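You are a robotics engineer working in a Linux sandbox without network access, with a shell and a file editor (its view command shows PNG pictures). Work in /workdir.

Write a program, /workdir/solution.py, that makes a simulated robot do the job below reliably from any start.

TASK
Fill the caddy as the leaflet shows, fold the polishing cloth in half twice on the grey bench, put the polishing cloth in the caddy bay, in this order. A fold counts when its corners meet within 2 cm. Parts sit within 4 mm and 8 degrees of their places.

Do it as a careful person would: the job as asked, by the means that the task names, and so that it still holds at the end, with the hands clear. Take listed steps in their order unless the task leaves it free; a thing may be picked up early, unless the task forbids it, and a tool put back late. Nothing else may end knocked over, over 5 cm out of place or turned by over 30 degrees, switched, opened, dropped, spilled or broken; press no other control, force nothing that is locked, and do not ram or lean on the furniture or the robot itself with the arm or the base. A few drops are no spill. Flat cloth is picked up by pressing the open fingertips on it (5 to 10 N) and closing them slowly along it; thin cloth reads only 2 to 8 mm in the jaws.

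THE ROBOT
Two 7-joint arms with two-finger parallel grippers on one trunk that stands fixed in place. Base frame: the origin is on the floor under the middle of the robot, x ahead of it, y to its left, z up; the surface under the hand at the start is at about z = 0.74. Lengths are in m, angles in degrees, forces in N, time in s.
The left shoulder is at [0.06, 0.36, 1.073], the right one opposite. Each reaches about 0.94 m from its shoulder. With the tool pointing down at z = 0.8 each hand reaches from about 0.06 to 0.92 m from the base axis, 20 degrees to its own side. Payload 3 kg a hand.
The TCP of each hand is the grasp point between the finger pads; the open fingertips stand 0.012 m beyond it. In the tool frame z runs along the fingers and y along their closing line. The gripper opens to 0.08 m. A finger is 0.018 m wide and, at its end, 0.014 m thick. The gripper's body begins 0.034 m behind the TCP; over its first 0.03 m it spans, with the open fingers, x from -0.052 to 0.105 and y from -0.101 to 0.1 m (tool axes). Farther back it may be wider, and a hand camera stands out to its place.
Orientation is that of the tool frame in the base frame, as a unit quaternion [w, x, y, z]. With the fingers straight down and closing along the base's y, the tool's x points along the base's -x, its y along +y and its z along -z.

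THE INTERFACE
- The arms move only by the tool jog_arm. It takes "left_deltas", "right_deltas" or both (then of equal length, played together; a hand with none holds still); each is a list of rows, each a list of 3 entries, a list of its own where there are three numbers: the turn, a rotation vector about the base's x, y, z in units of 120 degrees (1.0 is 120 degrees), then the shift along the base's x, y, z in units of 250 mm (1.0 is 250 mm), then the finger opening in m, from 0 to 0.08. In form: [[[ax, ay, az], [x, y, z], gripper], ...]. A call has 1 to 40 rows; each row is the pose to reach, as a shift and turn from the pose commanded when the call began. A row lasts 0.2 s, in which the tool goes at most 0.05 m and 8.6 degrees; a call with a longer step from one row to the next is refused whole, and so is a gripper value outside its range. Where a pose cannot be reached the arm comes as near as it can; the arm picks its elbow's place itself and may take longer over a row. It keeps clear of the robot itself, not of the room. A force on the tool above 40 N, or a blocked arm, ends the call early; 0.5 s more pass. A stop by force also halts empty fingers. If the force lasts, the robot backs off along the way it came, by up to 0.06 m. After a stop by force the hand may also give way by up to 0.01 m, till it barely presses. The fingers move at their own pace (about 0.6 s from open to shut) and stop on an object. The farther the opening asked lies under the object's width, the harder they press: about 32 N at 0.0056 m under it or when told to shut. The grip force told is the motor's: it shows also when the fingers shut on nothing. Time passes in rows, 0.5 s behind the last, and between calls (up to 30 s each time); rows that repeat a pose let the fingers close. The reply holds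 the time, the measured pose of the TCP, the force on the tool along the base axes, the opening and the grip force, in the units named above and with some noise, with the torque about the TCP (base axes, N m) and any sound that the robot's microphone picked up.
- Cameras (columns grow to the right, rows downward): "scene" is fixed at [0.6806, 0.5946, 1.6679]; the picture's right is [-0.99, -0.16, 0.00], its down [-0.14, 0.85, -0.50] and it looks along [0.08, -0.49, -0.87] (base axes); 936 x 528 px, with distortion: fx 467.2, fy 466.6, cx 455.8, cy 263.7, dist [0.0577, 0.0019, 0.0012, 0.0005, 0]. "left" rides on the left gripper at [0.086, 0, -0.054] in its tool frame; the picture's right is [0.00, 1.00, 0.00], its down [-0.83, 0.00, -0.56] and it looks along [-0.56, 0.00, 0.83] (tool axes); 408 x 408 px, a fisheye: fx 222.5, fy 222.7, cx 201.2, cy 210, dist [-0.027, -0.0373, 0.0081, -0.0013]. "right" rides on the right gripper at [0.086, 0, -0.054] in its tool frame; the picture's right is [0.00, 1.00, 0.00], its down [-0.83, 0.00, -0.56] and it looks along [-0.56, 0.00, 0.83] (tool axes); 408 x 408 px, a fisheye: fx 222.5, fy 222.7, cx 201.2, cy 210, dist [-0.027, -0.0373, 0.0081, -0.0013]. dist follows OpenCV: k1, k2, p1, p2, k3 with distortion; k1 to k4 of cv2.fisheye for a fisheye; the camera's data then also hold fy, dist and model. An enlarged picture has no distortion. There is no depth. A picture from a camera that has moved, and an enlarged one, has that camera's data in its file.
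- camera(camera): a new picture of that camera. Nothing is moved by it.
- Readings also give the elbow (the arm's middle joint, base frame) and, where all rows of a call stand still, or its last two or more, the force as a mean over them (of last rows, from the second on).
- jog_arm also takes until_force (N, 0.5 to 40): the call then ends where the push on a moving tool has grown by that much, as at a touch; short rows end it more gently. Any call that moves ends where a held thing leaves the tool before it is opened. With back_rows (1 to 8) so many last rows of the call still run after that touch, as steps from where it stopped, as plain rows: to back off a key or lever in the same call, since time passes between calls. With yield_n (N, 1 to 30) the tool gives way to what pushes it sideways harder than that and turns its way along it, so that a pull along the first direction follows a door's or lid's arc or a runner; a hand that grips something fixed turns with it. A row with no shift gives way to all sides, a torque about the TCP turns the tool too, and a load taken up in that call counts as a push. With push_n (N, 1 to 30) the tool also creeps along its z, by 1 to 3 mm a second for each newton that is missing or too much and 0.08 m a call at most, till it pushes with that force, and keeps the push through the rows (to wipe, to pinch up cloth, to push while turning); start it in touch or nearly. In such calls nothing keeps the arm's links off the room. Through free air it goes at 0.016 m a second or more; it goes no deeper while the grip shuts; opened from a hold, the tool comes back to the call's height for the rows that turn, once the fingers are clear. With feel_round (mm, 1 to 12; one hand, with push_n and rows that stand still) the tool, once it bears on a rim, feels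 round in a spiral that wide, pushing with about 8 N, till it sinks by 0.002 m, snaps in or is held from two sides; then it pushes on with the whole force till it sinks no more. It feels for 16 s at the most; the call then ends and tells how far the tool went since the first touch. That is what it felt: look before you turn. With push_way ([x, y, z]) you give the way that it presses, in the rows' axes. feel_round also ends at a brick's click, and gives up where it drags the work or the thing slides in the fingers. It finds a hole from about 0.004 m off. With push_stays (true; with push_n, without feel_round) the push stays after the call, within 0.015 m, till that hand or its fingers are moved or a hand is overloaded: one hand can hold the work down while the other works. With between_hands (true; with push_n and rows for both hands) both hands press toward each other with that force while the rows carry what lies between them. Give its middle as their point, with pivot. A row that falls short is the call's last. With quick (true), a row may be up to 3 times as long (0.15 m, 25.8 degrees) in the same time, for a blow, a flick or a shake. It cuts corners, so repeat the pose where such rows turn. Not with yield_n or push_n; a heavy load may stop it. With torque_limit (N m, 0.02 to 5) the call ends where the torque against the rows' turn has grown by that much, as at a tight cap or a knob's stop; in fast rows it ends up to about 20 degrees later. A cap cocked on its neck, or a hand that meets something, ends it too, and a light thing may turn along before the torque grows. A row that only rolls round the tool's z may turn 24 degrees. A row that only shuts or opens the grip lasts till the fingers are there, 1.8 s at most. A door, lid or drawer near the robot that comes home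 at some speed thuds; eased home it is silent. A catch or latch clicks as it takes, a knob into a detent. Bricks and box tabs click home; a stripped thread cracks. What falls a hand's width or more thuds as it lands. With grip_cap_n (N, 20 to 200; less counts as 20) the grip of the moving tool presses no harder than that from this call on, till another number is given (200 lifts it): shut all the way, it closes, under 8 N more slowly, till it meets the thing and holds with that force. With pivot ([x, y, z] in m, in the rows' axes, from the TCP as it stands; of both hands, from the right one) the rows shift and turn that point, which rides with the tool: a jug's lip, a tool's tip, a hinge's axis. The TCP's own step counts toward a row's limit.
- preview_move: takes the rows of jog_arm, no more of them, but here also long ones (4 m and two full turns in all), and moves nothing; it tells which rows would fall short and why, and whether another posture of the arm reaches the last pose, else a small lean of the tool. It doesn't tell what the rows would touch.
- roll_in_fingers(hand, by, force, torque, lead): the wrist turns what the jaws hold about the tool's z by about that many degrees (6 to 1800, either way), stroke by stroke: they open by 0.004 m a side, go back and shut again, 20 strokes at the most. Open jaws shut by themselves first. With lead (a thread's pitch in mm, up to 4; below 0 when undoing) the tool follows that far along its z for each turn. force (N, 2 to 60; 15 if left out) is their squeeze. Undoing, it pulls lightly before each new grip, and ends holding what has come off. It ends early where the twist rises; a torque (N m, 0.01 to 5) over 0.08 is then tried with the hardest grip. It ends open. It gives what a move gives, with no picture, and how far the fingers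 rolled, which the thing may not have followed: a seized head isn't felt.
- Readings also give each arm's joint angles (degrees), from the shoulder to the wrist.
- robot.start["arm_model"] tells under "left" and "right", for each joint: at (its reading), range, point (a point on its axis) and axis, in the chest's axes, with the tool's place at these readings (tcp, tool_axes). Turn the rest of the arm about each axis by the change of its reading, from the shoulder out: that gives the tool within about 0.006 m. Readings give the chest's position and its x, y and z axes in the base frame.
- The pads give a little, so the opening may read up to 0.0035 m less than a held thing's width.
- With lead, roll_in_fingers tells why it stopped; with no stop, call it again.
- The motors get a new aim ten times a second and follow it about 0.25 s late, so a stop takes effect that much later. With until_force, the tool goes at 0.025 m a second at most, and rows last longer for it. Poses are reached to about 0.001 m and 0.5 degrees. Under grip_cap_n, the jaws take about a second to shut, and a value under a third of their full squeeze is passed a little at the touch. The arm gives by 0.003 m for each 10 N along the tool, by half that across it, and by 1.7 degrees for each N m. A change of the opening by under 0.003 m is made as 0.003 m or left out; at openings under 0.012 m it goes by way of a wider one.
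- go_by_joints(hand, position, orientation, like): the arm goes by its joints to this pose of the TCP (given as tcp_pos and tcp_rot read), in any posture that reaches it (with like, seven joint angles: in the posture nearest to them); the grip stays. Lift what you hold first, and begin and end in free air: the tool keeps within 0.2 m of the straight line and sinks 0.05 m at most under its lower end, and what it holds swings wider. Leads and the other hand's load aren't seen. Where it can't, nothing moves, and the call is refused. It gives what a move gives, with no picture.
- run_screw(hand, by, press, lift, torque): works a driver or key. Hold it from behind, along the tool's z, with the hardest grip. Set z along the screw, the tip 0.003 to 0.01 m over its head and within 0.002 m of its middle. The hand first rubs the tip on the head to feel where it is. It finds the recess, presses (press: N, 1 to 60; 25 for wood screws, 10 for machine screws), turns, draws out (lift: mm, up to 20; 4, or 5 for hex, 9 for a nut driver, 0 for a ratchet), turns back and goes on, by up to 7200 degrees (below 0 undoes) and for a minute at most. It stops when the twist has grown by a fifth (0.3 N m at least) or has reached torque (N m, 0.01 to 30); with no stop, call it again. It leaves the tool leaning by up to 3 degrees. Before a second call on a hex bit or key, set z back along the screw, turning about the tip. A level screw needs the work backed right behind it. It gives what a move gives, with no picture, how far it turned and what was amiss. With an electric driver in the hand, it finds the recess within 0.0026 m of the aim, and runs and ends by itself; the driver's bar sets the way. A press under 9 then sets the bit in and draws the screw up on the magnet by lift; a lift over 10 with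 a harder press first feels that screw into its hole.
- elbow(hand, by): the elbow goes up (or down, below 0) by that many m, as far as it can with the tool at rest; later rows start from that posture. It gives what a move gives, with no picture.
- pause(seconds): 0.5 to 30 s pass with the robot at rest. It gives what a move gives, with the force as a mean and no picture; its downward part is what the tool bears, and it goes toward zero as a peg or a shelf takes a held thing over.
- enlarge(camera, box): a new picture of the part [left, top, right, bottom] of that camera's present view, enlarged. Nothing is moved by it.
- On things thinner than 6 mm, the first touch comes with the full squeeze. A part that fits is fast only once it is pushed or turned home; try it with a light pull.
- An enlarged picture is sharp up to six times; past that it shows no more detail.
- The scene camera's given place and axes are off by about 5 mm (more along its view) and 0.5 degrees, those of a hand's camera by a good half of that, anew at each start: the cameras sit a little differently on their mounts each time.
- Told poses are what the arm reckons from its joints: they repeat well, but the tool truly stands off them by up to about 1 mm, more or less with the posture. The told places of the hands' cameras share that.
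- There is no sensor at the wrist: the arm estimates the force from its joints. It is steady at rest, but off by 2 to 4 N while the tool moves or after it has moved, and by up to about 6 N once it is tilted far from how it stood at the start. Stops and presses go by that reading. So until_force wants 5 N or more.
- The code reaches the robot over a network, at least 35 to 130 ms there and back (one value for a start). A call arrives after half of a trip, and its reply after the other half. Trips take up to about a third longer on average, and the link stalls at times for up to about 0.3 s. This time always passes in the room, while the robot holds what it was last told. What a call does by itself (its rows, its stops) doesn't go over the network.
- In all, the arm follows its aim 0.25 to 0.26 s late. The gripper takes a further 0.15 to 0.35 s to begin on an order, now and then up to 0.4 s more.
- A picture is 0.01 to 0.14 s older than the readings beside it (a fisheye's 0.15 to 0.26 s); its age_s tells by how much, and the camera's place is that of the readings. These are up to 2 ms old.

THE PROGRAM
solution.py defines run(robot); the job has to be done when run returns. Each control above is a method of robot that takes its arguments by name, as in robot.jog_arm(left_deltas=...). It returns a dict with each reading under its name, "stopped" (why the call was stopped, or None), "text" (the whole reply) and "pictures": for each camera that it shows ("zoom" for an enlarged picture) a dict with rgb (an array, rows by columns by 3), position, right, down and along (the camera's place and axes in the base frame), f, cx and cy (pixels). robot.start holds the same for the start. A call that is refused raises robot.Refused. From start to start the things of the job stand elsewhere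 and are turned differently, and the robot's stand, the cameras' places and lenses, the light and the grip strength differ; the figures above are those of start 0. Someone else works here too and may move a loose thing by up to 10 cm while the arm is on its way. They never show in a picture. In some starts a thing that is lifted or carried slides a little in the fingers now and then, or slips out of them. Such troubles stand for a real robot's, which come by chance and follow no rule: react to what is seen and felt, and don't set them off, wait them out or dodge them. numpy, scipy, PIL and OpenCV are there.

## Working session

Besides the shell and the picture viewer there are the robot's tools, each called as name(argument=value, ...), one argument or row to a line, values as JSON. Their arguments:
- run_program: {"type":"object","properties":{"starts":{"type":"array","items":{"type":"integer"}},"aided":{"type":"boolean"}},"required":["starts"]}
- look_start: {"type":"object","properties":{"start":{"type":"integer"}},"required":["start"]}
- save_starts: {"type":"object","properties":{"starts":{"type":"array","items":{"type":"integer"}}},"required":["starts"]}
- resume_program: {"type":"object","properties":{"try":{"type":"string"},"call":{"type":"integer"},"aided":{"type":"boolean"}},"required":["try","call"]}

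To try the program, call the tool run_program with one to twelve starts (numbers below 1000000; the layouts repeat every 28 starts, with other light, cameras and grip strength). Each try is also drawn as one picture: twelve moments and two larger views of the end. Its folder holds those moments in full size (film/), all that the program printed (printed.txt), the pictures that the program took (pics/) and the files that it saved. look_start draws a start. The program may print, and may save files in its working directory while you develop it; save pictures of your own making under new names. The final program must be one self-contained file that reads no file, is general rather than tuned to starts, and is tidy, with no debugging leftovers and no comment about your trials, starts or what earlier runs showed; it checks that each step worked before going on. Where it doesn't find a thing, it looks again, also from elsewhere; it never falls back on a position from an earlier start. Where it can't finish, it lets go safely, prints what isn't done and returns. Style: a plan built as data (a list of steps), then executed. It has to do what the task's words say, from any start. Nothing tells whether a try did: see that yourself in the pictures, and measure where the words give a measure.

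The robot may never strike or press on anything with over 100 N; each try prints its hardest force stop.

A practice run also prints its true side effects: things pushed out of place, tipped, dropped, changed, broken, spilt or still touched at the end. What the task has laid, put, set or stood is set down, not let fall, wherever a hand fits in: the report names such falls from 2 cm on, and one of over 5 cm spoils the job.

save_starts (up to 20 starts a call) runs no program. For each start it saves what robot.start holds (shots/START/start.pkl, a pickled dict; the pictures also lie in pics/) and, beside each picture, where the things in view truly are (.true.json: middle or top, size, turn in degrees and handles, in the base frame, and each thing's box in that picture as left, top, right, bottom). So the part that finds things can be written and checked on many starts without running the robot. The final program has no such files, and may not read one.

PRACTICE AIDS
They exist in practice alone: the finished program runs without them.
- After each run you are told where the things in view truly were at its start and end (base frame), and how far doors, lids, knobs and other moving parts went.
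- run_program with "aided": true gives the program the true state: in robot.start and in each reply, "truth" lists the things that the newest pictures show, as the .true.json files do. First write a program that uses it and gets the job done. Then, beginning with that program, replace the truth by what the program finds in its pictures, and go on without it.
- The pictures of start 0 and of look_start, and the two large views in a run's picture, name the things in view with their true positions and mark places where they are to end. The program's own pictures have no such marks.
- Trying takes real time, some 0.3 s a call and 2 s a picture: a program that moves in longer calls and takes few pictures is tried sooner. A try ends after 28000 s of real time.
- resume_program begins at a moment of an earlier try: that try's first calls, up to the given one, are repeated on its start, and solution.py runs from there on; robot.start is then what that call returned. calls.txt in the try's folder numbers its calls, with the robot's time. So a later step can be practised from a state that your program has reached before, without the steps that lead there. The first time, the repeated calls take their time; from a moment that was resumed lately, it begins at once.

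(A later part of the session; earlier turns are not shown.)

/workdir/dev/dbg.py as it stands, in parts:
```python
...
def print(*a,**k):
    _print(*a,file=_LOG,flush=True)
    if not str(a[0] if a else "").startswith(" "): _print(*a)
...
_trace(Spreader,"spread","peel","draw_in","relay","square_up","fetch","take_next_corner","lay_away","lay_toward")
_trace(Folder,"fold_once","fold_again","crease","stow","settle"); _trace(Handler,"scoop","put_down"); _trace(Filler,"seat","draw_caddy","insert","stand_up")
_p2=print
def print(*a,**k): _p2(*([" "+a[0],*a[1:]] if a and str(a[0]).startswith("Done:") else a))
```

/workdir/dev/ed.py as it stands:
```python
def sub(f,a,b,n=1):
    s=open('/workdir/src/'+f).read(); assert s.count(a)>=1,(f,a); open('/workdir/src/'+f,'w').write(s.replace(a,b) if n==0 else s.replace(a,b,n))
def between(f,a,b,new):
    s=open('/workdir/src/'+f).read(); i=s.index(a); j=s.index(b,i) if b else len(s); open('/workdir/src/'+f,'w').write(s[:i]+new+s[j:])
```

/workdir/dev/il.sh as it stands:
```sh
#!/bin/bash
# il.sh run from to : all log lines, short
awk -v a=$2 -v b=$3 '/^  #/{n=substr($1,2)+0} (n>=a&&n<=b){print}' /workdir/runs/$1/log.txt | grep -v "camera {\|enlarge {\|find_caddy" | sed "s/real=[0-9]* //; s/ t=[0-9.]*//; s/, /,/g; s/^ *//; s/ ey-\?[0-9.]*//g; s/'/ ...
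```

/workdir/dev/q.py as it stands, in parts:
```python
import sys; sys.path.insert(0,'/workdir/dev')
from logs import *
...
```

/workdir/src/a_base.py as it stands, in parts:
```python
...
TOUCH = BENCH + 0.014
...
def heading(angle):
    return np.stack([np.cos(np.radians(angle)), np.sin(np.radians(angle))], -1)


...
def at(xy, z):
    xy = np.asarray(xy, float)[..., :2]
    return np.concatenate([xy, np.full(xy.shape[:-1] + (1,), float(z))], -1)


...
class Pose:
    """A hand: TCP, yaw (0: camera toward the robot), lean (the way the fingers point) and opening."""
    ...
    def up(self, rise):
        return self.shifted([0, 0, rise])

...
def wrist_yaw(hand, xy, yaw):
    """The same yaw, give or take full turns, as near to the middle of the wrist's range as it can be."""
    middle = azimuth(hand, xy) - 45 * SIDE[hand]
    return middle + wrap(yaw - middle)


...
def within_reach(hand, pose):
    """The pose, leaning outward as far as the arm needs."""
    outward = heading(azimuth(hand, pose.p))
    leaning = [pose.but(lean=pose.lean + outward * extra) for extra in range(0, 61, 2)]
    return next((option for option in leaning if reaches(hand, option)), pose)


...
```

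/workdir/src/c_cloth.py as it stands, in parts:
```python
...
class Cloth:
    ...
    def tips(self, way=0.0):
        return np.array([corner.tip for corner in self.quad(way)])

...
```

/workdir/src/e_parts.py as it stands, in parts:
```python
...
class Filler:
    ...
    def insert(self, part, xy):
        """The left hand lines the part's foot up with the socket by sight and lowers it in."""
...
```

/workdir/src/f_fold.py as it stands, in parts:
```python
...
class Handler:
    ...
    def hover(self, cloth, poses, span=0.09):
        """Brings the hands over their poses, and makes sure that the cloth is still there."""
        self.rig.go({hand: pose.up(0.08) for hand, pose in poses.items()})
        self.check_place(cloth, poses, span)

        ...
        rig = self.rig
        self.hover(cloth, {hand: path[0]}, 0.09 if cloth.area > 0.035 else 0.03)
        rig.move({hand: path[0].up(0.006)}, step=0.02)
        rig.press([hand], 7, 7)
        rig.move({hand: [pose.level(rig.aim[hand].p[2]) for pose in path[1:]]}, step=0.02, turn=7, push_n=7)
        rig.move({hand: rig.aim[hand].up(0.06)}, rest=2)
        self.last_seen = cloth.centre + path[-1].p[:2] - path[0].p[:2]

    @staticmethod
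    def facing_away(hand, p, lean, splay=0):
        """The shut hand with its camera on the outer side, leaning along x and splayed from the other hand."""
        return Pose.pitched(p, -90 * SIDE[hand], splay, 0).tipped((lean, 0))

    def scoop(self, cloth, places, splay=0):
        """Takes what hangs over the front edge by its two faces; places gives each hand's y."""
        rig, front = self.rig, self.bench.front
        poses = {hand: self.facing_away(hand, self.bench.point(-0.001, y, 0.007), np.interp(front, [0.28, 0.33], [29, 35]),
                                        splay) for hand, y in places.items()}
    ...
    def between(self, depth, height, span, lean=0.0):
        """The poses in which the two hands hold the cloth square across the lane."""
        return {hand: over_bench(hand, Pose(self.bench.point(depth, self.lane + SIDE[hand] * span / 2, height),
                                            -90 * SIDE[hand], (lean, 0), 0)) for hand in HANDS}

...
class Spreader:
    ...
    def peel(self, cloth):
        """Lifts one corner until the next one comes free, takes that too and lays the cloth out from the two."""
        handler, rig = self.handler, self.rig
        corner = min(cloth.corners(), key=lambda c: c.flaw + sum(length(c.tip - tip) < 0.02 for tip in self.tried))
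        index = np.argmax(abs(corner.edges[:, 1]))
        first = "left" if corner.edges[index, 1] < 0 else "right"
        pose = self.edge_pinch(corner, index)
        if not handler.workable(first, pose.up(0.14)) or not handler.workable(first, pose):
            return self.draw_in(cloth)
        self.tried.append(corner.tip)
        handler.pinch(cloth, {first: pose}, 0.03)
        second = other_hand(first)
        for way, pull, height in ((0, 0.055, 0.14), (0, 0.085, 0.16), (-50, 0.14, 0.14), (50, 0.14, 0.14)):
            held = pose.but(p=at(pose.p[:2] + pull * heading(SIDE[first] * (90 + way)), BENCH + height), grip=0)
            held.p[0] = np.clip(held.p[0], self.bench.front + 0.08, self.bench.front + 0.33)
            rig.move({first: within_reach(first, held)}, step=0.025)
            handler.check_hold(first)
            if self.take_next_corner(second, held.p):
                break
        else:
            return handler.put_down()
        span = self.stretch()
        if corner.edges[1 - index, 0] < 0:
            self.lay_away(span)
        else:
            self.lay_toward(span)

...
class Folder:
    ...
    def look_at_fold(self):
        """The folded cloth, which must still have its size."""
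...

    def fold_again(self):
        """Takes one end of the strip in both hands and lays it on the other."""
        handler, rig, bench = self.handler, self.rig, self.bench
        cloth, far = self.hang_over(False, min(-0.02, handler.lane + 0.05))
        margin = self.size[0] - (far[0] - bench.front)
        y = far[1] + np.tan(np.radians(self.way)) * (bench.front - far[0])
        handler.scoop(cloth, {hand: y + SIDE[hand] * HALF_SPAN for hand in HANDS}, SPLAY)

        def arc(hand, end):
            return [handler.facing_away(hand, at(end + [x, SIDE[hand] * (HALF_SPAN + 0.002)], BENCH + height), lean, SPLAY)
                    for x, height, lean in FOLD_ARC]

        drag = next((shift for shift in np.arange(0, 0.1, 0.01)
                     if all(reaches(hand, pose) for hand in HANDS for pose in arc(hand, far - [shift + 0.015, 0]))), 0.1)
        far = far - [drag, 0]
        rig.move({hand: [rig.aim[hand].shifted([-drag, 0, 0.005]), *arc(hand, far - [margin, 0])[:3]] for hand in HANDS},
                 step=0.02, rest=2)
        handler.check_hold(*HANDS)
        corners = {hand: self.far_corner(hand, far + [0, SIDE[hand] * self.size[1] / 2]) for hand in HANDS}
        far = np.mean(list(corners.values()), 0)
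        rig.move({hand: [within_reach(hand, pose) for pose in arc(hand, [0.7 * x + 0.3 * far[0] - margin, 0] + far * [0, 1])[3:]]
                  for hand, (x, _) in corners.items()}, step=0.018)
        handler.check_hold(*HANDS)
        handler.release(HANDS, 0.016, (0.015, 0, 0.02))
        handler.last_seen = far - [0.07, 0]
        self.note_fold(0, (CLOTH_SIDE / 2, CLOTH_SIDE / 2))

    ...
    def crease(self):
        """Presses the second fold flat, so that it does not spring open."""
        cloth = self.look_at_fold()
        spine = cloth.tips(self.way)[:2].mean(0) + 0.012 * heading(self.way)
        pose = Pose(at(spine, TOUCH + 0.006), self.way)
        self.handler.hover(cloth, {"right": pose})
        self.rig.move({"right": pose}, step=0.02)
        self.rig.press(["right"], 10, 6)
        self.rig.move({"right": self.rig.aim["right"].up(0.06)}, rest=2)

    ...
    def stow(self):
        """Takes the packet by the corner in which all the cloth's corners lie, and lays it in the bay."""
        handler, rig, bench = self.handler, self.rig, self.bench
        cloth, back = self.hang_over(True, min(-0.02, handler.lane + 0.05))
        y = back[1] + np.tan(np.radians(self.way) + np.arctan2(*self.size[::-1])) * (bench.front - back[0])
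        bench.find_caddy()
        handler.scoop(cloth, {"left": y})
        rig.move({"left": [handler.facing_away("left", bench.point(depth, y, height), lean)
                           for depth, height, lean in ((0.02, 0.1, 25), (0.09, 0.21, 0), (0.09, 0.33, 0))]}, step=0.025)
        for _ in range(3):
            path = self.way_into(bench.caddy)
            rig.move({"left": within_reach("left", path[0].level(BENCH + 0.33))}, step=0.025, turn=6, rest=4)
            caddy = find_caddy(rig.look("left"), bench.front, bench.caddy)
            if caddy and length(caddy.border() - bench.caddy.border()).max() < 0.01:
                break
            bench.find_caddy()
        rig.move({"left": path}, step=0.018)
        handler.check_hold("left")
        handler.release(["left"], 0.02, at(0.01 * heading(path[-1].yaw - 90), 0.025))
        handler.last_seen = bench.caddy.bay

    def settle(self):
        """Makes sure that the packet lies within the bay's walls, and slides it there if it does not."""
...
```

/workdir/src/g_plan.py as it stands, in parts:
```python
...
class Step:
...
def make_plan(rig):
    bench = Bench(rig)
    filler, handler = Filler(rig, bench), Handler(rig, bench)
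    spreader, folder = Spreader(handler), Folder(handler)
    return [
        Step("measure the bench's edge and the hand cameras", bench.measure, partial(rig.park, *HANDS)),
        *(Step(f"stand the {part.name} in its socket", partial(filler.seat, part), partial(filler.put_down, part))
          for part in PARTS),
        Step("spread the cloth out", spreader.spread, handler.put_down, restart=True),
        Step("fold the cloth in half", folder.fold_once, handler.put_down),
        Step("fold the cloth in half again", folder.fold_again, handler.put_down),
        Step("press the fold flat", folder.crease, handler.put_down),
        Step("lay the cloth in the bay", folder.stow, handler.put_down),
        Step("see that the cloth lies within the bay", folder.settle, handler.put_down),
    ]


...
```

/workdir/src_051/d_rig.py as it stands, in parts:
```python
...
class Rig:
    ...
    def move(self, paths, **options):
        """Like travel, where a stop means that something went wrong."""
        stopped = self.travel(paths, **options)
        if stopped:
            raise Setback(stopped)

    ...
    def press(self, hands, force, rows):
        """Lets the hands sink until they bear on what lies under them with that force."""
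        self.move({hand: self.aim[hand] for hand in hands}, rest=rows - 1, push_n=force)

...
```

resume_program(
  try="052_start14",
  call=286,
  aided=true,
)

```text
start 14: the program ran to its end; ended at 522 s after 12 calls; force stops 0; side effects: none; picture: runs/053_start14/film.png
truly, at the start (base frame, m): care caddy middle [0.676, 0.477, 0.752], turned 87.0 degrees; pocket spray middle [0.538, -0.225, 0.789], turned -90.0 degrees; swab tube middle [0.632, -0.201, 0.776], turned -89.0 degrees; dusting brush middle [0.451, -0.21, 0.781], turned -101.0 degrees; polishing cloth middle [0.541, 0.036, 0.755], its own corners [[0.573, 0.102, 0.746], [0.51, 0.058, 0.741], [0.499, -0.083, 0.741], [0.645, 0.063, 0.741]], 25% lying open; grey bench top [0.738, 0.125, 0.74], turned -90.0 degrees; caddy bay top [0.704, 0.476, 0.744], turned 87.0 degrees; care caddy leaflet middle [0.95, 0.162, 0.873], turned -83.0 degrees
truly, at the end (base frame, m): care caddy middle [0.676, 0.477, 0.752], turned 87.0 degrees; pocket spray middle [0.574, 0.416, 0.793], turned -8.0 degrees; swab tube middle [0.578, 0.485, 0.78], turned 11.0 degrees; dusting brush middle [0.58, 0.549, 0.785], turned -14.0 degrees; polishing cloth middle [0.705, 0.477, 0.748], its own corners [[0.772, 0.405, 0.748], [0.766, 0.403, 0.748], [0.765, 0.404, 0.754], [0.772, 0.408, 0.746]], 27% lying open; grey bench top [0.738, 0.125, 0.74], turned -90.0 degrees; caddy bay top [0.704, 0.476, 0.744], turned 87.0 degrees; care caddy leaflet middle [0.95, 0.162, 0.873], turned -83.0 degrees
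before TRUE [[772, 405, 748], [766, 403, 749], [763, 405, 758], [772, 408, 746]] top 0.76 sides [6, 10, 15, 4] diag 13,8 fold1 10 worst 15
pat 0.012 TRUE [[772, 405, 748], [766, 403, 748], [764, 404, 754], [772, 408, 746]] top 0.76 sides [6, 6, 12, 4] diag 10,8 fold1 6 worst 12
pat 0.0 TRUE [[772, 405, 748], [766, 403, 748], [765, 404, 754], [772, 408, 746]] top 0.76 sides [6, 6, 11, 4] diag 9,8 fold1 6 worst 11
```

```bash
cd /workdir; python3 - <<'E'
import re,glob,numpy as np
for run in sorted(glob.glob('runs/052_*')+glob.glob('runs/04[67]_*')):
    pos={}; n=0; out=[]
    for l in open(run+'/log.txt'):
        m=re.match(r'  #(\d+)',l); n=int(m[1]) if m else n
        m=re.search(r'> (find_part|find_caddy) (\w+ \w+)?.*TRUE (\[.*?\])',l)
        if m:
            k=m[2] if m[1]=='find_part' else 'caddy'; p=np.array(eval(m[3]))
            if k in pos and np.linalg.norm(p-pos[k])>0.012 and (p[1]<-0.12 or k=='caddy'): out.append(f"{k}@{n} {(1000*(p-pos[k])).round()}")
            pos[k]=p
    print(run[5:],out)
E
dev/il.sh 052_start3 56 80 170 | grep -v "find_part [sd]"
```

```text
046_start0 []
046_start13 []
046_start15 []
046_start17 []
046_start22 []
046_start4 []
047_start1 ['caddy@126 [-29.  17.   0.]']
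047_start12 []
047_start15 ['caddy@157 [-33.   5.   0.]']
047_start17 []
047_start22 []
047_start4 []
052_start13 []
052_start14 []
052_start19 []
052_start2 []
052_start22 []
052_start3 []
052_start4 []
052_start6 []
#56 n=15  l [0.4115,-0.0333,0.8812] F[0.6,-0.4,2.1] w0.068 
> find_part pocket spray  -> {foot: [0.412,-0.031,0.74],axis: [0.0,0.0,1.0]} TRUE [0.411,-0.032,0.789] tilt 0 z [0.74,0.838]
#58 n=1  l [0.4113,-0.0321,0.8584] F[-0.2,-0.5,0.7] w0.068 
#59 n=11 {until_force: 8} l [0.4122,-0.0318,0.8074] F[0.2,-0.3,0.7] w0.068 
#60 n=1 {grip_cap_n: 40} l [0.4124,-0.0316,0.8062] F[0.0,0.3,0.8] w0.0307 
#61 n=3  l [0.4116,-0.0312,0.9211] F[1.5,-0.3,2.2] w0.0 stop 3 (left hand): the held thing left the tool
Trouble (stand the pocket spray in its socket): stop 3 (left hand): the held thing left the tool
#62 joints left [48.0,20.0,0.0,110.0,0.0,50.0,-0.0] -> [46.0,9.0,2.0,131.6,-0.1,39.5,-0.5] [0.4115,-0.0312,0.9208] 
#63 n=11  l [0.5198,0.3298,1.0001] F[2.6,-0.4,0.4] w0.0799 
== seat at call 63 real 139 pocket spray
#64 n=6  l [0.4611,0.1688,0.9727] F[-0.3,-0.7,0.6] w0.0799 
#65 n=9  l [0.4028,0.0079,0.9449] F[1.1,-0.7,2.2] w0.0799 
> find_part pocket spray  -> {foot: [0.4159,-0.0294,0.74],axis: [0.0,0.0,1.0]} TRUE [0.415,-0.028,0.789] tilt 0 z [0.74,0.838]
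== insert at call 66 real 144 pocket spray
#67 n=6  l [0.5063,0.1665,1.0023] F[0.2,-0.9,-0.3] w0.0799 
#68 n=9  l [0.608,0.3249,1.0593] F[0.0,-0.9,1.0] w0.0799 
#70 n=15  l [0.4153,-0.0293,0.8812] F[0.7,-1.1,1.0] w0.0679 
> find_part pocket spray  -> {foot: [0.4158,-0.0281,0.74],axis: [0.0,0.0,1.0]} TRUE [0.415,-0.028,0.789] tilt 0 z [0.74,0.838]
#72 n=1  l [0.4154,-0.0278,0.8579] F[0.2,-1.6,0.1] w0.0679 
#73 n=11 {until_force: 8} l [0.4157,-0.0278,0.8061] F[1.0,0.1,0.7] w0.0679 
#74 n=1 {grip_cap_n: 40} l [0.4157,-0.0279,0.8062] F[0.9,0.0,0.6] w0.0308 
#75 n=3  l [0.4154,-0.028,0.9202] F[0.8,-1.3,0.6] w0.0 stop 3 (left hand): the held thing left the tool
Trouble (stand the pocket spray in its socket): stop 3 (left hand): the held thing left the tool
#76 n=11  l [0.5198,0.3304,1.0004] F[1.2,-0.3,2.5] w0.08 
== seat at call 76 real 169 pocket spray
#77 n=6  l [0.4635,0.1702,0.9718] F[2.5,0.5,0.1] w0.08 
#78 n=9  l [0.4062,0.0111,0.9445] F[1.4,-0.1,0.5] w0.08 
> find_part pocket spray  -> {foot: [0.4185,-0.0278,0.74],axis: [0.0,0.0,1.0]} TRUE [0.418,-0.026,0.789] tilt 0 z [0.74,0.838]
== insert at call 79 real 176 pocket spray
#80 n=6  l [0.507,0.1682,1.0024] F[-0.6,-1.9,1.9] w0.08 
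```

```bash
cd /workdir; python3 - <<'E'
import re,glob,numpy as np
for s in (22,4,2,3,6,13,14,19):
    run=f'runs/052_start{s}'; pos={}
    for l in open(run+'/log.txt'):
        m=re.search(r'> (find_part|find_caddy) (\w+ \w+)?.*TRUE (\[.*?\])',l)
        if m: pos.setdefault(m[2] if m[1]=='find_part' else 'caddy',eval(m[3])[:2])
        m=re.search(r'^ +TRUE (\[\[.*?\])',l)
        if m: pos.setdefault('cloth',m[1])
    print(s,pos)
E
dev/il.sh 052_start14 80 100 170 | grep -v "find_part [pd]" | head -20;  dev/il.sh 052_start13 60 70 170 | grep "find_part p\|#61"
```

```text
22 {'caddy': [0.601, 0.253], 'pocket spray': [0.488, -0.275], 'swab tube': [0.578, -0.275], 'dusting brush': [0.4, -0.246], 'cloth': '[[523, 52, 746]'}
4 {'caddy': [0.783, 0.377], 'pocket spray': [0.638, -0.275], 'swab tube': [0.739, -0.257], 'dusting brush': [0.523, -0.277], 'cloth': '[[673, 52, 746]'}
2 {'caddy': [0.683, 0.342], 'pocket spray': [0.538, -0.225], 'swab tube': [0.615, -0.199], 'dusting brush': [0.434, -0.253], 'cloth': '[[573, 102, 746]'}
3 {'caddy': [0.667, 0.325], 'pocket spray': [0.538, -0.275], 'swab tube': [0.628, -0.25], 'dusting brush': [0.445, -0.274], 'cloth': '[[573, 52, 746]'}
6 {'caddy': [0.758, 0.331], 'pocket spray': [0.638, -0.225], 'swab tube': [0.729, -0.199], 'dusting brush': [0.543, -0.214], 'cloth': '[[673, 102, 746]'}
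13 {'caddy': [0.762, 0.316], 'pocket spray': [0.638, -0.275], 'swab tube': [0.726, -0.263], 'dusting brush': [0.524, -0.257], 'cloth': '[[673, 52, 746]'}
14 {'caddy': [0.676, 0.477], 'pocket spray': [0.538, -0.225], 'swab tube': [0.632, -0.201], 'dusting brush': [0.451, -0.21], 'cloth': '[[573, 102, 746]'}
19 {'caddy': [0.718, 0.419], 'pocket spray': [0.588, -0.275], 'swab tube': [0.683, -0.256], 'dusting brush': [0.496, -0.27], 'cloth': '[[623, 52, 746]'}
#80 n=2  r [0.6334,-0.2012,0.8325] F[-0.8,-0.2,0.3] w0.0568 
#81 n=6 {until_force: 8} r [0.6332,-0.2016,0.8061] F[-0.6,2.6,0.8] w0.0568 
#82 n=1 {grip_cap_n: 40} r [0.6331,-0.2016,0.8061] F[-0.5,2.7,0.7] w0.0202 
#83 n=3  r [0.6329,-0.2011,0.9211] F[-0.1,-0.3,-1.0] w0.0202 
#84 n=13  r [0.4923,-0.0739,0.9211] F[0.0,0.9,-1.1] w0.0 stop 6 (right hand): the held thing left the tool
Trouble (stand the swab tube in its socket): stop 6 (right hand): the held thing left the tool
#85 n=8  l [0.5187,0.3294,0.9995] F[-0.2,0.3,-0.7] w0.0798 | r [0.5198,-0.3296,1.0003] F[-2.5,0.2,-1.2] w0.0796 
== seat at call 85 real 181 swab tube
#86 n=8  r [0.5914,-0.1894,0.945] F[0.9,1.0,0.2] w0.0796 
> find_part swab tube  -> {foot: [0.5372,-0.1146,0.74],axis: [0.0,0.0,1.0]} TRUE [0.536,-0.116,0.776] tilt 0 z [0.74,0.812]
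== insert at call 87 real 186 swab tube
#88 n=8  l [0.6151,0.4789,1.0589] F[-1.3,-1.1,0.1] w0.0798 
#90 n=6  r [0.5194,-0.3297,1.0] F[0.7,0.2,2.0] w0.0796 
#91 n=19  l [0.5358,-0.1148,0.8804] F[-1.0,-0.3,0.8] w0.0568 
> find_part swab tube  -> {foot: [0.5382,-0.1166,0.74],axis: [0.0,0.0,1.0]} TRUE [0.536,-0.116,0.776] tilt 0 z [0.74,0.812]
#93 n=2  l [0.5371,-0.1166,0.8322] F[-0.5,-0.3,0.2] w0.0568 
#94 n=6 {until_force: 8} l [0.5368,-0.1167,0.8063] F[-0.5,0.0,1.7] w0.0568 
#95 n=1 {grip_cap_n: 40} l [0.5367,-0.1166,0.8063] F[-0.6,0.0,1.6] w0.0199 
#96 n=3  l [0.5375,-0.1158,0.9204] F[-0.7,0.0,-0.6] w0.0199 
#97 n=8  l [0.5561,0.1858,0.9211] F[-0.3,-1.8,-0.2] w0.0199 
#61 n=3  l [0.5145,-0.0297,0.9211] F[0.7,0.8,0.3] w0.0208 stop 3 (left hand): the held thing left the tool
> find_part pocket spray  -> {foot: [0.5078,-0.0274,0.756],axis: [-0.9781,-0.2079,0.0]} TRUE [0.456,-0.037,0.756] tilt 90 z [0.735,0.777]
> find_part pocket spray  -> {foot: [0.5072,-0.0274,0.756],axis: [-0.9781,-0.2079,0.0]} TRUE [0.456,-0.037,0.756] tilt 90 z [0.735,0.777]
```

```bash
cd /workdir; cat > /tmp/e4.py <<'E'
import sys; sys.path.insert(0,'/workdir/dev')
from ed import *
sub('f_fold.py','''    @staticmethod
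    def facing_away''','''    def pat(self, hand, cloth, pose, force):
        """Presses the cloth flat under the fingertips."""
        rig = self.rig
        self.hover(cloth, {hand: pose})
        rig.move({hand: pose}, step=0.02)
        rig.press([hand], force, 6)
        rig.move({hand: rig.aim[hand].up(0.06)}, step=0.02, rest=2)

    @staticmethod
    def facing_away''')
between('f_fold.py','''        pose = Pose(at(spine, TOUCH + 0.006), self.way)''','''    @staticmethod
    def way_into''','''        self.handler.pat("right", cloth, Pose(at(spine, TOUCH + 0.006), self.way), 10)

''')
sub('f_fold.py','''        handler.last_seen = bench.caddy.bay
''','''        handler.last_seen, self.way = bench.caddy.bay, path[-1].yaw + 45
''')
open('/workdir/src/f_fold.py','a').write('''
    def smooth(self):
        """Presses the corner flat by which the packet was carried."""
        cloth = self.look_at_fold()
        outward = self.way - 135
        spot = cloth.tips(self.way)[1] - 0.026 * heading(outward)
        pose = Pose(at(spot, TOUCH + 0.012), wrist_yaw("left", spot, outward + 90), grip=0.002)
        self.handler.pat("left", cloth, within_reach("left", pose), 7)
''')
sub('g_plan.py','''        Step("see that the cloth lies within the bay", folder.settle, handler.put_down),
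''','''        Step("press its corners flat", folder.smooth, handler.put_down),
        Step("see that the cloth lies within the bay", folder.settle, handler.put_down),
''')
E
python3 /tmp/e4.py; sed -i 's/"crease","stow","settle"/"crease","stow","smooth","settle"/' dev/dbg.py; dev/mk.sh dev/dbg.py dev/t5.py
```

```text
(no output)
```

```bash
cd /workdir; cat > /tmp/e5.py <<'E'
import sys; sys.path.insert(0,'/workdir/dev')
from ed import *
sub('g_plan.py','''        Step("press its corners flat", folder.smooth, handler.put_down),
        Step("see that the cloth lies within the bay", folder.settle, handler.put_down),
''','''        Step("see that the cloth lies within the bay", folder.settle, handler.put_down),
        Step("press its corners flat", folder.smooth, handler.put_down),
''')
sub('f_fold.py','''        self.handler.pat("left", cloth, within_reach("left", pose), 7)
''','''        self.handler.pat("left", cloth, within_reach("left", pose), 7)
        self.settle()
''')
E
python3 /tmp/e5.py; dev/mk.sh dev/dbg.py dev/t5.py; cat > dev/sum.sh <<'E'
#!/bin/bash
# sum.sh runprefix : fold errors by stage
for r in /workdir/runs/$1_*; do python3 - $r <<'P'
import re,sys
L=open(sys.argv[1]+'/log.txt').read().split('\n'); out=[]; last=''
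for i,l in enumerate(L):
    m=re.search(r'^ +TRUE .*fold1 (\d+) worst (\d+)',l)
    if m and 'whole True' in L[i-1]: last=m[2] if int(m[2])<60 else m[1]
    m=re.match(r' == (\w+) at call (\d+)',l)
    if m and m[1] in('fold_again','crease','stow','smooth'): out.append(f"{last} {m[1][:6]}@{m[2]}")
    elif m and m[1] not in('seat','insert','take_next_corner','scoop','settle','lay_away','lay_toward'): out.append(f"{m[1][:6]}@{m[2]}")
    elif l.startswith('Trouble'): out.append('!!'+l.split('): ',1)[1][:44].replace('stopped in row','row'))
print(sys.argv[1].split('_')[-1],' '.join(out),last)
P
done
E
chmod +x dev/sum.sh
```

```text
(no output)
```

run_program(
  starts=[112,113,117,119,120,121,122,123,124,127,128,129],
  aided=true,
)

```text
start 112: the program ran to its end; ended at 614 s after 346 calls; force stops 0; side effects: none; picture: runs/054_start112/film.png
truly, at the start (base frame, m): care caddy middle [0.742, 0.37, 0.752], turned -88.0 degrees; pocket spray middle [0.738, -0.225, 0.789], turned -90.0 degrees; swab tube middle [0.83, -0.212, 0.776], turned -110.0 degrees; dusting brush middle [0.634, -0.247, 0.781], turned -89.0 degrees; polishing cloth middle [0.741, 0.036, 0.755], its own corners [[0.773, 0.102, 0.746], [0.71, 0.058, 0.741], [0.699, -0.083, 0.741], [0.845, 0.063, 0.741]], 25% lying open; grey bench top [0.938, 0.125, 0.74], turned -90.0 degrees; caddy bay top [0.714, 0.369, 0.744], turned -88.0 degrees
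truly, at the end (base frame, m): care caddy middle [0.741, 0.37, 0.752], turned -88.0 degrees; pocket spray middle [0.835, 0.439, 0.793], turned -31.0 degrees; swab tube middle [0.839, 0.369, 0.78], turned -54.0 degrees; dusting brush middle [0.841, 0.305, 0.785], turned -47.0 degrees; polishing cloth middle [0.71, 0.364, 0.748], its own corners [[0.638, 0.296, 0.747], [0.637, 0.298, 0.748], [0.64, 0.298, 0.752], [0.643, 0.299, 0.745]], 26% lying open; grey bench top [0.938, 0.125, 0.74], turned -90.0 degrees; caddy bay top [0.713, 0.368, 0.744], turned -88.0 degrees
Trouble (stand the pocket spray in its socket): stopped in row 3 (left hand): the held thing left the tool; the commanded pose is now the measured one
The job is done.
es [2, 5, 8, 6] diag 6,7 fold1 6 worst 8 calls 345

start 113: the program ran to its end; ended at 561 s after 341 calls; force stops 0; side effects: none; picture: runs/054_start113/film.png
truly, at the start (base frame, m): care caddy middle [0.838, 0.248, 0.752], turned 18.0 degrees; pocket spray middle [0.688, -0.275, 0.789], turned -90.0 degrees; swab tube middle [0.797, -0.27, 0.776], turned -88.0 degrees; dusting brush middle [0.593, -0.246, 0.781], turned -83.0 degrees; polishing cloth middle [0.691, -0.014, 0.755], its own corners [[0.723, 0.052, 0.746], [0.66, 0.009, 0.741], [0.649, -0.133, 0.741], [0.795, 0.013, 0.741]], 25% lying open; grey bench top [0.888, 0.075, 0.74], turned -90.0 degrees; caddy bay top [0.847, 0.221, 0.744], turned 18.0 degrees
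truly, at the end (base frame, m): care caddy middle [0.838, 0.248, 0.752], turned 18.0 degrees; pocket spray middle [0.744, 0.32, 0.793], turned -32.0 degrees; swab tube middle [0.811, 0.342, 0.78], turned -44.0 degrees; dusting brush middle [0.871, 0.362, 0.785], turned -49.0 degrees; polishing cloth middle [0.846, 0.219, 0.75], its own corners [[0.791, 0.134, 0.748], [0.797, 0.137, 0.749], [0.798, 0.138, 0.753], [0.797, 0.136, 0.746]], 26% lying open; grey bench top [0.888, 0.075, 0.74], turned -90.0 degrees; caddy bay top [0.847, 0.221, 0.744], turned 18.0 degrees
The job is done.
es [7, 4, 7, 7] diag 9,3 fold1 7 worst 9 calls 340

start 117: the program ran to its end; ended at 544 s after 324 calls; force stops 0; side effects: none; picture: runs/054_start117/film.png
truly, at the start (base frame, m): care caddy middle [0.688, 0.304, 0.752], turned -90.0 degrees; pocket spray middle [0.688, -0.325, 0.789], turned -90.0 degrees; swab tube middle [0.799, -0.313, 0.776], turned -88.0 degrees; dusting brush middle [0.59, -0.32, 0.781], turned -83.0 degrees; polishing cloth middle [0.691, -0.064, 0.755], its own corners [[0.723, 0.002, 0.746], [0.66, -0.041, 0.741], [0.649, -0.183, 0.741], [0.795, -0.037, 0.741]], 25% lying open; grey bench top [0.888, 0.025, 0.74], turned -90.0 degrees; caddy bay top [0.66, 0.304, 0.744], turned -90.0 degrees
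truly, at the end (base frame, m): care caddy middle [0.688, 0.304, 0.752], turned -90.0 degrees; pocket spray middle [0.785, 0.369, 0.793], turned -21.0 degrees; swab tube middle [0.785, 0.299, 0.78], turned -25.0 degrees; dusting brush middle [0.785, 0.235, 0.785], turned -33.0 degrees; polishing cloth middle [0.664, 0.297, 0.748], its own corners [[0.585, 0.237, 0.747], [0.589, 0.237, 0.749], [0.592, 0.237, 0.75], [0.589, 0.238, 0.745]], 26% lying open; grey bench top [0.888, 0.025, 0.74], turned -90.0 degrees; caddy bay top [0.66, 0.304, 0.744], turned -90.0 degrees
The job is done.
es [4, 3, 6, 5] diag 8,4 fold1 5 worst 8 calls 323

start 119: the program ran to its end; ended at 560 s after 328 calls; force stops 0; side effects: none; picture: runs/054_start119/film.png
truly, at the start (base frame, m): care caddy middle [0.541, 0.385, 0.752], turned -89.0 degrees; pocket spray middle [0.538, -0.225, 0.789], turned -90.0 degrees; swab tube middle [0.652, -0.209, 0.776], turned -105.0 degrees; dusting brush middle [0.422, -0.214, 0.781], turned -101.0 degrees; polishing cloth middle [0.541, 0.036, 0.755], its own corners [[0.573, 0.102, 0.746], [0.51, 0.059, 0.741], [0.499, -0.083, 0.741], [0.645, 0.063, 0.741]], 25% lying open; grey bench top [0.738, 0.125, 0.74], turned -90.0 degrees; caddy bay top [0.513, 0.384, 0.744], turned -89.0 degrees; care caddy leaflet middle [0.945, 0.147, 0.873], turned -90.0 degrees
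truly, at the end (base frame, m): care caddy middle [0.541, 0.385, 0.752], turned -89.0 degrees; pocket spray middle [0.637, 0.453, 0.793], turned -4.0 degrees; swab tube middle [0.639, 0.382, 0.78], turned -34.0 degrees; dusting brush middle [0.642, 0.318, 0.785], turned -48.0 degrees; polishing cloth middle [0.513, 0.379, 0.748], its own corners [[0.438, 0.315, 0.747], [0.439, 0.315, 0.748], [0.444, 0.315, 0.75], [0.442, 0.318, 0.745]], 26% lying open; grey bench top [0.738, 0.125, 0.74], turned -90.0 degrees; caddy bay top [0.513, 0.384, 0.744], turned -89.0 degrees
Trouble (stand the swab tube in its socket): stopped in row 10 (left hand): the held thing left the tool; the commanded pose is now the measured one
The job is done.
es [1, 5, 6, 5] diag 7,5 fold1 5 worst 7 calls 327

start 120: the program ran to its end; ended at 538 s after 309 calls; force stops 0; side effects: none; picture: runs/054_start120/film.png
truly, at the start (base frame, m): care caddy middle [0.638, 0.395, 0.752], turned -90.0 degrees; pocket spray middle [0.638, -0.225, 0.789], turned -90.0 degrees; swab tube middle [0.752, -0.212, 0.776], turned -99.0 degrees; dusting brush middle [0.528, -0.211, 0.781], turned -68.0 degrees; polishing cloth middle [0.641, 0.036, 0.755], its own corners [[0.673, 0.102, 0.746], [0.61, 0.059, 0.741], [0.599, -0.083, 0.741], [0.745, 0.063, 0.741]], 25% lying open; grey bench top [0.838, 0.125, 0.74], turned -90.0 degrees; caddy bay top [0.61, 0.395, 0.744], turned -90.0 degrees
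truly, at the end (base frame, m): care caddy middle [0.638, 0.395, 0.752], turned -90.0 degrees; pocket spray middle [0.735, 0.461, 0.793], turned -17.0 degrees; swab tube middle [0.735, 0.391, 0.78], turned -31.0 degrees; dusting brush middle [0.735, 0.326, 0.785], turned -25.0 degrees; polishing cloth middle [0.609, 0.394, 0.748], its own corners [[0.536, 0.328, 0.747], [0.54, 0.329, 0.749], [0.541, 0.327, 0.751], [0.54, 0.328, 0.745]], 26% lying open; grey bench top [0.838, 0.125, 0.74], turned -90.0 degrees; caddy bay top [0.61, 0.395, 0.744], turned -90.0 degrees
The job is done.
es [5, 3, 6, 4] diag 6,4 fold1 4 worst 6 calls 308

start 121: the program ran to its end; ended at 565 s after 340 calls; force stops 0; side effects: none; picture: runs/054_start121/film.png
truly, at the start (base frame, m): care caddy middle [0.688, 0.345, 0.752], turned -90.0 degrees; pocket spray middle [0.688, -0.275, 0.789], turned -90.0 degrees; swab tube middle [0.759, -0.256, 0.776], turned -79.0 degrees; dusting brush middle [0.578, -0.277, 0.781], turned -114.0 degrees; polishing cloth middle [0.691, -0.014, 0.755], its own corners [[0.723, 0.052, 0.746], [0.66, 0.008, 0.741], [0.649, -0.133, 0.741], [0.795, 0.013, 0.741]], 25% lying open; grey bench top [0.888, 0.075, 0.74], turned -90.0 degrees; caddy bay top [0.66, 0.345, 0.744], turned -90.0 degrees
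truly, at the end (base frame, m): care caddy middle [0.688, 0.345, 0.752], turned -90.0 degrees; pocket spray middle [0.785, 0.411, 0.793], turned -23.0 degrees; swab tube middle [0.785, 0.341, 0.78], turned -17.0 degrees; dusting brush middle [0.785, 0.276, 0.785], turned -69.0 degrees; polishing cloth middle [0.657, 0.342, 0.748], its own corners [[0.584, 0.274, 0.747], [0.583, 0.276, 0.748], [0.587, 0.275, 0.753], [0.589, 0.277, 0.746]], 26% lying open; grey bench top [0.888, 0.075, 0.74], turned -90.0 degrees; caddy bay top [0.66, 0.345, 0.744], turned -90.0 degrees
The job is done.
es [2, 6, 8, 6] diag 7,6 fold1 6 worst 8 calls 339

start 122: the program ran to its end; ended at 615 s after 360 calls; force stops 0; side effects: none; picture: runs/054_start122/film.png
truly, at the start (base frame, m): care caddy middle [0.641, 0.306, 0.752], turned -90.0 degrees; pocket spray middle [0.638, -0.275, 0.789], turned -90.0 degrees; swab tube middle [0.725, -0.254, 0.776], turned -82.0 degrees; dusting brush middle [0.541, -0.299, 0.781], turned -82.0 degrees; polishing cloth middle [0.641, -0.014, 0.755], its own corners [[0.673, 0.052, 0.746], [0.61, 0.009, 0.741], [0.599, -0.133, 0.741], [0.745, 0.013, 0.741]], 25% lying open; grey bench top [0.838, 0.075, 0.74], turned -90.0 degrees; caddy bay top [0.613, 0.306, 0.744], turned -90.0 degrees
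truly, at the end (base frame, m): care caddy middle [0.641, 0.306, 0.752], turned -91.0 degrees; pocket spray middle [0.738, 0.371, 0.793], turned -14.0 degrees; swab tube middle [0.738, 0.302, 0.78], turned -175.0 degrees; dusting brush middle [0.737, 0.237, 0.785], turned -16.0 degrees; polishing cloth middle [0.611, 0.304, 0.748], its own corners [[0.533, 0.237, 0.747], [0.544, 0.239, 0.749], [0.543, 0.242, 0.753], [0.539, 0.24, 0.745]], 27% lying open; grey bench top [0.838, 0.075, 0.74], turned -90.0 degrees; caddy bay top [0.613, 0.306, 0.744], turned -91.0 degrees
Trouble (stand the swab tube in its socket): stopped in row 3 (left hand): the held thing left the tool; the commanded pose is now the measured one
Trouble (stand the swab tube in its socket): stopped in row 1 (left hand): the held thing left the tool; the commanded pose is now the measured one
The job is done.
[11, 5, 9, 7] diag 13,6 fold1 7 worst 13 calls 359

start 123: the program ran to its end; ended at 529 s after 318 calls; force stops 0; side effects: none; picture: runs/054_start123/film.png
truly, at the start (base frame, m): care caddy middle [0.638, 0.395, 0.752], turned -90.0 degrees; pocket spray middle [0.638, -0.225, 0.789], turned -90.0 degrees; swab tube middle [0.726, -0.203, 0.776], turned -96.0 degrees; dusting brush middle [0.545, -0.201, 0.781], turned -77.0 degrees; polishing cloth middle [0.641, 0.036, 0.755], its own corners [[0.673, 0.102, 0.746], [0.61, 0.058, 0.741], [0.599, -0.083, 0.741], [0.745, 0.063, 0.741]], 25% lying open; grey bench top [0.838, 0.125, 0.74], turned -90.0 degrees; caddy bay top [0.61, 0.395, 0.744], turned -90.0 degrees
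truly, at the end (base frame, m): care caddy middle [0.638, 0.395, 0.752], turned -90.0 degrees; pocket spray middle [0.735, 0.461, 0.793], turned -17.0 degrees; swab tube middle [0.735, 0.391, 0.78], turned -30.0 degrees; dusting brush middle [0.735, 0.327, 0.785], turned -31.0 degrees; polishing cloth middle [0.606, 0.394, 0.748], its own corners [[0.533, 0.326, 0.747], [0.531, 0.329, 0.748], [0.535, 0.329, 0.751], [0.536, 0.332, 0.745]], 26% lying open; grey bench top [0.838, 0.125, 0.74], turned -90.0 degrees; caddy bay top [0.61, 0.395, 0.744], turned -90.0 degrees
The job is done.
es [4, 5, 7, 7] diag 5,7 fold1 7 worst 7 calls 317

start 124: the program ran to its end; ended at 545 s after 311 calls; force stops 0; side effects: none; picture: runs/054_start124/film.png
truly, at the start (base frame, m): care caddy middle [0.586, 0.401, 0.752], turned -89.0 degrees; pocket spray middle [0.588, -0.225, 0.789], turned -90.0 degrees; swab tube middle [0.684, -0.216, 0.776], turned -70.0 degrees; dusting brush middle [0.479, -0.218, 0.781], turned -70.0 degrees; polishing cloth middle [0.591, 0.036, 0.755], its own corners [[0.623, 0.102, 0.746], [0.56, 0.059, 0.741], [0.549, -0.083, 0.741], [0.695, 0.063, 0.741]], 25% lying open; grey bench top [0.788, 0.125, 0.74], turned -90.0 degrees; caddy bay top [0.558, 0.401, 0.744], turned -89.0 degrees
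truly, at the end (base frame, m): care caddy middle [0.586, 0.401, 0.752], turned -89.0 degrees; pocket spray middle [0.682, 0.469, 0.793], turned -10.0 degrees; swab tube middle [0.683, 0.398, 0.78], turned 4.0 degrees; dusting brush middle [0.684, 0.335, 0.785], turned -17.0 degrees; polishing cloth middle [0.556, 0.399, 0.747], its own corners [[0.485, 0.331, 0.748], [0.485, 0.333, 0.749], [0.49, 0.332, 0.753], [0.488, 0.333, 0.746]], 25% lying open; grey bench top [0.788, 0.125, 0.74], turned -90.0 degrees; caddy bay top [0.558, 0.401, 0.744], turned -89.0 degrees
The job is done.
es [2, 6, 7, 4] diag 7,4 fold1 6 worst 7 calls 310

start 127: the program ran to its end; ended at 1955 s after 1157 calls; force stops 0; side effects: none; picture: runs/054_start127/film.png
truly, at the start (base frame, m): care caddy middle [0.854, 0.251, 0.752], turned -9.0 degrees; pocket spray middle [0.738, -0.225, 0.789], turned -90.0 degrees; swab tube middle [0.831, -0.225, 0.776], turned -90.0 degrees; dusting brush middle [0.627, -0.216, 0.781], turned -68.0 degrees; polishing cloth middle [0.739, 0.04, 0.754], its own corners [[0.771, 0.109, 0.741], [0.704, 0.051, 0.741], [0.688, -0.073, 0.741], [0.853, 0.072, 0.741]], 28% lying open; grey bench top [0.938, 0.125, 0.74], turned -90.0 degrees; caddy bay top [0.85, 0.223, 0.744], turned -9.0 degrees
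truly, at the end (base frame, m): care caddy middle [0.813, 0.251, 0.752], turned -10.0 degrees; pocket spray middle [0.764, 0.358, 0.793], turned -38.0 degrees; swab tube middle [0.834, 0.347, 0.78], turned 55.0 degrees; dusting brush middle [0.896, 0.337, 0.785], turned 4.0 degrees; polishing cloth middle [0.714, -0.095, 0.757], its own corners [[0.693, -0.112, 0.747], [0.683, -0.23, 0.741], [0.698, -0.105, 0.753], [0.69, -0.025, 0.748]], 35% lying open; grey bench top [0.938, 0.125, 0.74], turned -90.0 degrees; caddy bay top [0.808, 0.224, 0.744], turned -10.0 degrees
Trouble (stand the pocket spray in its socket): stopped in row 3 (right hand): the held thing left the tool; the commanded pose is now the measured one
Trouble (stand the swab tube in its socket): stopped in row 5 (left hand): the held thing left the tool; the commanded pose is now the measured one
Trouble (fold the cloth in half): the cloth is not in the fingers
Trouble (spread the cloth out): the cloth is no longer where it was
Trouble (spread the cloth out): stopped in row 5 (right hand): the arm was blocked; the commanded pose is now the measured one
Trouble (spread the cloth out): the cloth is no longer where it was
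Trouble (spread the cloth out): the cloth is no longer where it was
Trouble (spread the cloth out): the cloth is not in the fingers
Trouble (spread the cloth out): the cloth does not come to lie flat
Trouble (spread the cloth out): the cloth is no longer where it was
Trouble (spread the cloth out): the cloth is no longer where it was
Not done: spread the cloth out
Not done: fold the cloth in half
Not done: fold the cloth in half again
Not done: press the fold flat
Not done: lay the cloth in the bay
Not done: see that the cloth lies within the bay
Not done: press its corners flat

start 128: the program ran to its end; ended at 526 s after 313 calls; force stops 0; side effects: none; picture: runs/054_start128/film.png
truly, at the start (base frame, m): care caddy middle [0.636, 0.345, 0.752], turned -90.0 degrees; pocket spray middle [0.638, -0.275, 0.789], turned -90.0 degrees; swab tube middle [0.717, -0.259, 0.776], turned -77.0 degrees; dusting brush middle [0.532, -0.287, 0.781], turned -70.0 degrees; polishing cloth middle [0.641, -0.014, 0.755], its own corners [[0.673, 0.052, 0.746], [0.61, 0.009, 0.741], [0.599, -0.133, 0.741], [0.745, 0.013, 0.741]], 25% lying open; grey bench top [0.838, 0.075, 0.74], turned -90.0 degrees; caddy bay top [0.608, 0.345, 0.744], turned -90.0 degrees
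truly, at the end (base frame, m): care caddy middle [0.636, 0.345, 0.752], turned -90.0 degrees; pocket spray middle [0.734, 0.411, 0.793], turned -17.0 degrees; swab tube middle [0.733, 0.341, 0.78], turned -11.0 degrees; dusting brush middle [0.733, 0.277, 0.785], turned -19.0 degrees; polishing cloth middle [0.604, 0.348, 0.747], its own corners [[0.532, 0.275, 0.747], [0.537, 0.28, 0.749], [0.538, 0.283, 0.756], [0.537, 0.278, 0.745]], 27% lying open; grey bench top [0.838, 0.075, 0.74], turned -90.0 degrees; caddy bay top [0.608, 0.345, 0.744], turned -90.0 degrees
The job is done.
[7, 8, 12, 6] diag 13,4 fold1 8 worst 13 calls 312

start 129: the program ran to its end; ended at 553 s after 328 calls; force stops 0; side effects: none; picture: runs/054_start129/film.png
truly, at the start (base frame, m): care caddy middle [0.539, 0.36, 0.752], turned -89.0 degrees; pocket spray middle [0.538, -0.225, 0.789], turned -90.0 degrees; swab tube middle [0.63, -0.202, 0.776], turned -96.0 degrees; dusting brush middle [0.442, -0.206, 0.781], turned -87.0 degrees; polishing cloth middle [0.541, 0.036, 0.755], its own corners [[0.573, 0.102, 0.746], [0.51, 0.059, 0.741], [0.499, -0.083, 0.741], [0.645, 0.063, 0.741]], 25% lying open; grey bench top [0.738, 0.125, 0.74], turned -90.0 degrees; caddy bay top [0.511, 0.359, 0.744], turned -89.0 degrees; care caddy leaflet middle [0.939, 0.046, 0.873], turned -87.0 degrees
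truly, at the end (base frame, m): care caddy middle [0.538, 0.36, 0.752], turned -89.0 degrees; pocket spray middle [0.634, 0.428, 0.793], turned -6.0 degrees; swab tube middle [0.637, 0.358, 0.78], turned -20.0 degrees; dusting brush middle [0.637, 0.293, 0.785], turned -34.0 degrees; polishing cloth middle [0.511, 0.356, 0.748], its own corners [[0.434, 0.288, 0.747], [0.442, 0.29, 0.749], [0.443, 0.292, 0.755], [0.44, 0.29, 0.746]], 27% lying open; grey bench top [0.738, 0.125, 0.74], turned -90.0 degrees; caddy bay top [0.51, 0.359, 0.744], turned -89.0 degrees
The job is done.
[8, 6, 10, 6] diag 13,4 fold1 6 worst 13 calls 327
```

```bash
cd /workdir; dev/sum.sh 054 | cut -c1-330; N=$(grep "== fold_once" runs/054_start127/log.txt | awk '{print $5}'); dev/il.sh 054_start127 $N $((N+22)) 200
```

```text
start112 !!row 3 (left hand): the held thing spread@173 peel@175 draw_i@175 peel@186 square@215 fold_o@226 7 fold_a@246 8 crease@286 8 stow@293 9 smooth@331 8
start113 spread@160 peel@162 draw_i@162 peel@171 square@200 fold_o@211 6 fold_a@231 9 crease@271 9 stow@278 12 smooth@327 9
start117 spread@151 peel@154 draw_i@154 peel@163 square@192 fold_o@203 7 fold_a@223 8 crease@263 8 stow@270 8 smooth@310 8
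start119 !!row 10 (left hand): the held thin spread@167 peel@169 square@198 fold_o@209 5 fold_a@229 7 crease@268 7 stow@275 7 smooth@314 7
start120 spread@145 peel@147 square@176 fold_o@188 8 fold_a@208 7 crease@248 7 stow@255 6 smooth@295 6
start121 spread@154 peel@157 draw_i@157 peel@166 square@195 fold_o@206 8 fold_a@226 9 crease@266 9 stow@273 6 smooth@326 8
start122 !!row 3 (left hand): the held thing stand_@101 !!row 1 (left hand): the held thing spread@195 peel@198 square@228 fold_o@239 10 fold_a@259 12 crease@299 12 stow@306 14 smooth@346 13
start123 spread@155 peel@157 square@186 fold_o@197 5 fold_a@217 6 crease@257 6 stow@264 7 smooth@304 7
start124 spread@149 peel@151 square@180 fold_o@191 5 fold_a@211 6 crease@250 6 stow@257 11 smooth@297 7
start127 !!row 3 (right hand): the held thin !!row 5 (left hand): the held thing draw_c@171 spread@199 peel@201 draw_i@201 peel@212 square@241 fold_o@252 !!the cloth is not in the fingers put_do@261 spread@268 peel@272 !!the cloth is no longer where it was put_do@276 spread@278 peel@283 !!row 5 (right hand): the arm was b put_do
start128 spread@148 peel@151 square@181 fold_o@192 10 fold_a@212 11 crease@252 11 stow@259 17 smooth@299 13
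start129 spread@165 peel@168 square@197 fold_o@208 8 fold_a@229 12 crease@267 12 stow@274 16 smooth@313 13
> cloth c252 whole True area 0.0878 tips [[593,93],[585,-201],[873,-222],[884,82]] sides [294,289,303,291] flaw [0.5,0.6,0.9,1.0] skew 9
TRUE [[593,92,741],[585,-200,742],[872,-218,741],[883,75,741]] top 0.749 sides [292,288,293,290] diag 417,405 fold1 290 worst 417
Done: spread the cloth out
== fold_once at call 252 real 607
#253 n=4  r [0.7154,-0.0639,1.0443] F[0.8,0.0,1.5] w0.0017 
> cloth c254 whole True area 0.0879 tips [[592,93],[585,-201],[872,-221],[884,82]] sides [294,288,303,292] flaw [0.4,0.7,0.7,1.0] skew 9
TRUE [[593,92,741],[585,-200,742],[872,-218,741],[883,75,741]] top 0.749 sides [292,288,293,290] diag 417,405 fold1 290 worst 417
#255 n=6  l [0.6284,0.1986,0.9381] F[0.8,1.6,2.1] w0.0434 | r [0.7226,-0.1271,0.9609] F[-0.9,-0.5,0.8] w0.0445 
#256 n=10  l [0.7376,0.0675,0.8342] F[1.8,-2.7,1.0] w0.0434 | r [0.7296,-0.1911,0.8349] F[-0.6,-0.9,2.3] w0.0445 
#258 n=3  l [0.7374,0.0671,0.7609] F[-0.3,-0.9,3.0] w0.0434 | r [0.7297,-0.1904,0.7606] F[-0.9,-1.3,0.9] w0.0445 
#259 n=5 {push_n: 7} l [0.737,0.0674,0.7554] F[0.2,-1.7,3.5] w0.0434 | r [0.7304,-0.1909,0.7541] F[-2.9,-2.1,5.1] w0.0445 
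#260 n=2 {push_n: 7,grip_cap_n: 60} l [0.7375,0.0672,0.754] F[0.5,-2.3,7.0] w0.0 | r [0.7308,-0.1907,0.754] F[0.0,0.5,6.5] w0.0028 
#261 n=5  l [0.7377,0.0671,0.7768] F[1.3,1.0,1.1] w0.0 | r [0.7279,-0.1906,0.7754] F[0.2,-0.3,-0.5] w0.0028 
Trouble (fold the cloth in half): the cloth is not in the fingers
== put_down at call 261 real 659
#262 n=1  l [0.7376,0.067,0.7765] F[1.2,0.8,1.1] w0.04 
#263 n=3  l [0.7376,0.0674,0.8727] F[1.1,1.0,2.8] w0.04 
#264 n=6  l [0.6285,0.1984,0.9345] F[2.4,0.8,0.1] w0.0801 
#265 n=7  l [0.5196,0.3306,1.0001] F[2.4,0.0,1.3] w0.0801 
#266 n=25  r [0.7027,-0.2183,0.7704] F[-0.8,-0.9,0.7] w0.0028 
#267 n=1  r [0.7027,-0.2184,0.7702] F[-0.6,-0.1,1.6] w0.0398 
#268 n=7  r [0.7027,-0.2187,0.8198] F[-3.1,-2.1,-1.2] w0.0398 
== spread at call 268 real 725
#269 n=2  r [0.7025,-0.2181,0.8754] F[-1.8,-2.0,0.2] w0.0398 
#270 n=7  r [0.7037,-0.1434,0.9596] F[-0.6,-1.1,0.8] w0.0398 
#271 n=10  r [0.7042,-0.0683,1.045] F[0.7,-1.3,0.6] w0.0398 
> cloth c272 whole True area 0.0312 tips [[592,-47],[701,-262],[761,-224],[679,33]] sides [241,71,270,117] flaw [2.2,1.6,1.3,1.4] skew -51
TRUE [[685,-65,745],[693,-158,741],[691,-177,741],[713,-53,747]] top 0.789 sides [93,19,126,31] diag 112,107 fold1 31 worst 126
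== peel at call 272 real 734
#273 n=10  r [0.5199,-0.331,1.0006] F[-0.5,1.3,1.2] w0.0798 
#274 n=6  l [0.5945,0.1709,0.9382] F[1.9,-0.6,3.2] w0.04 
```

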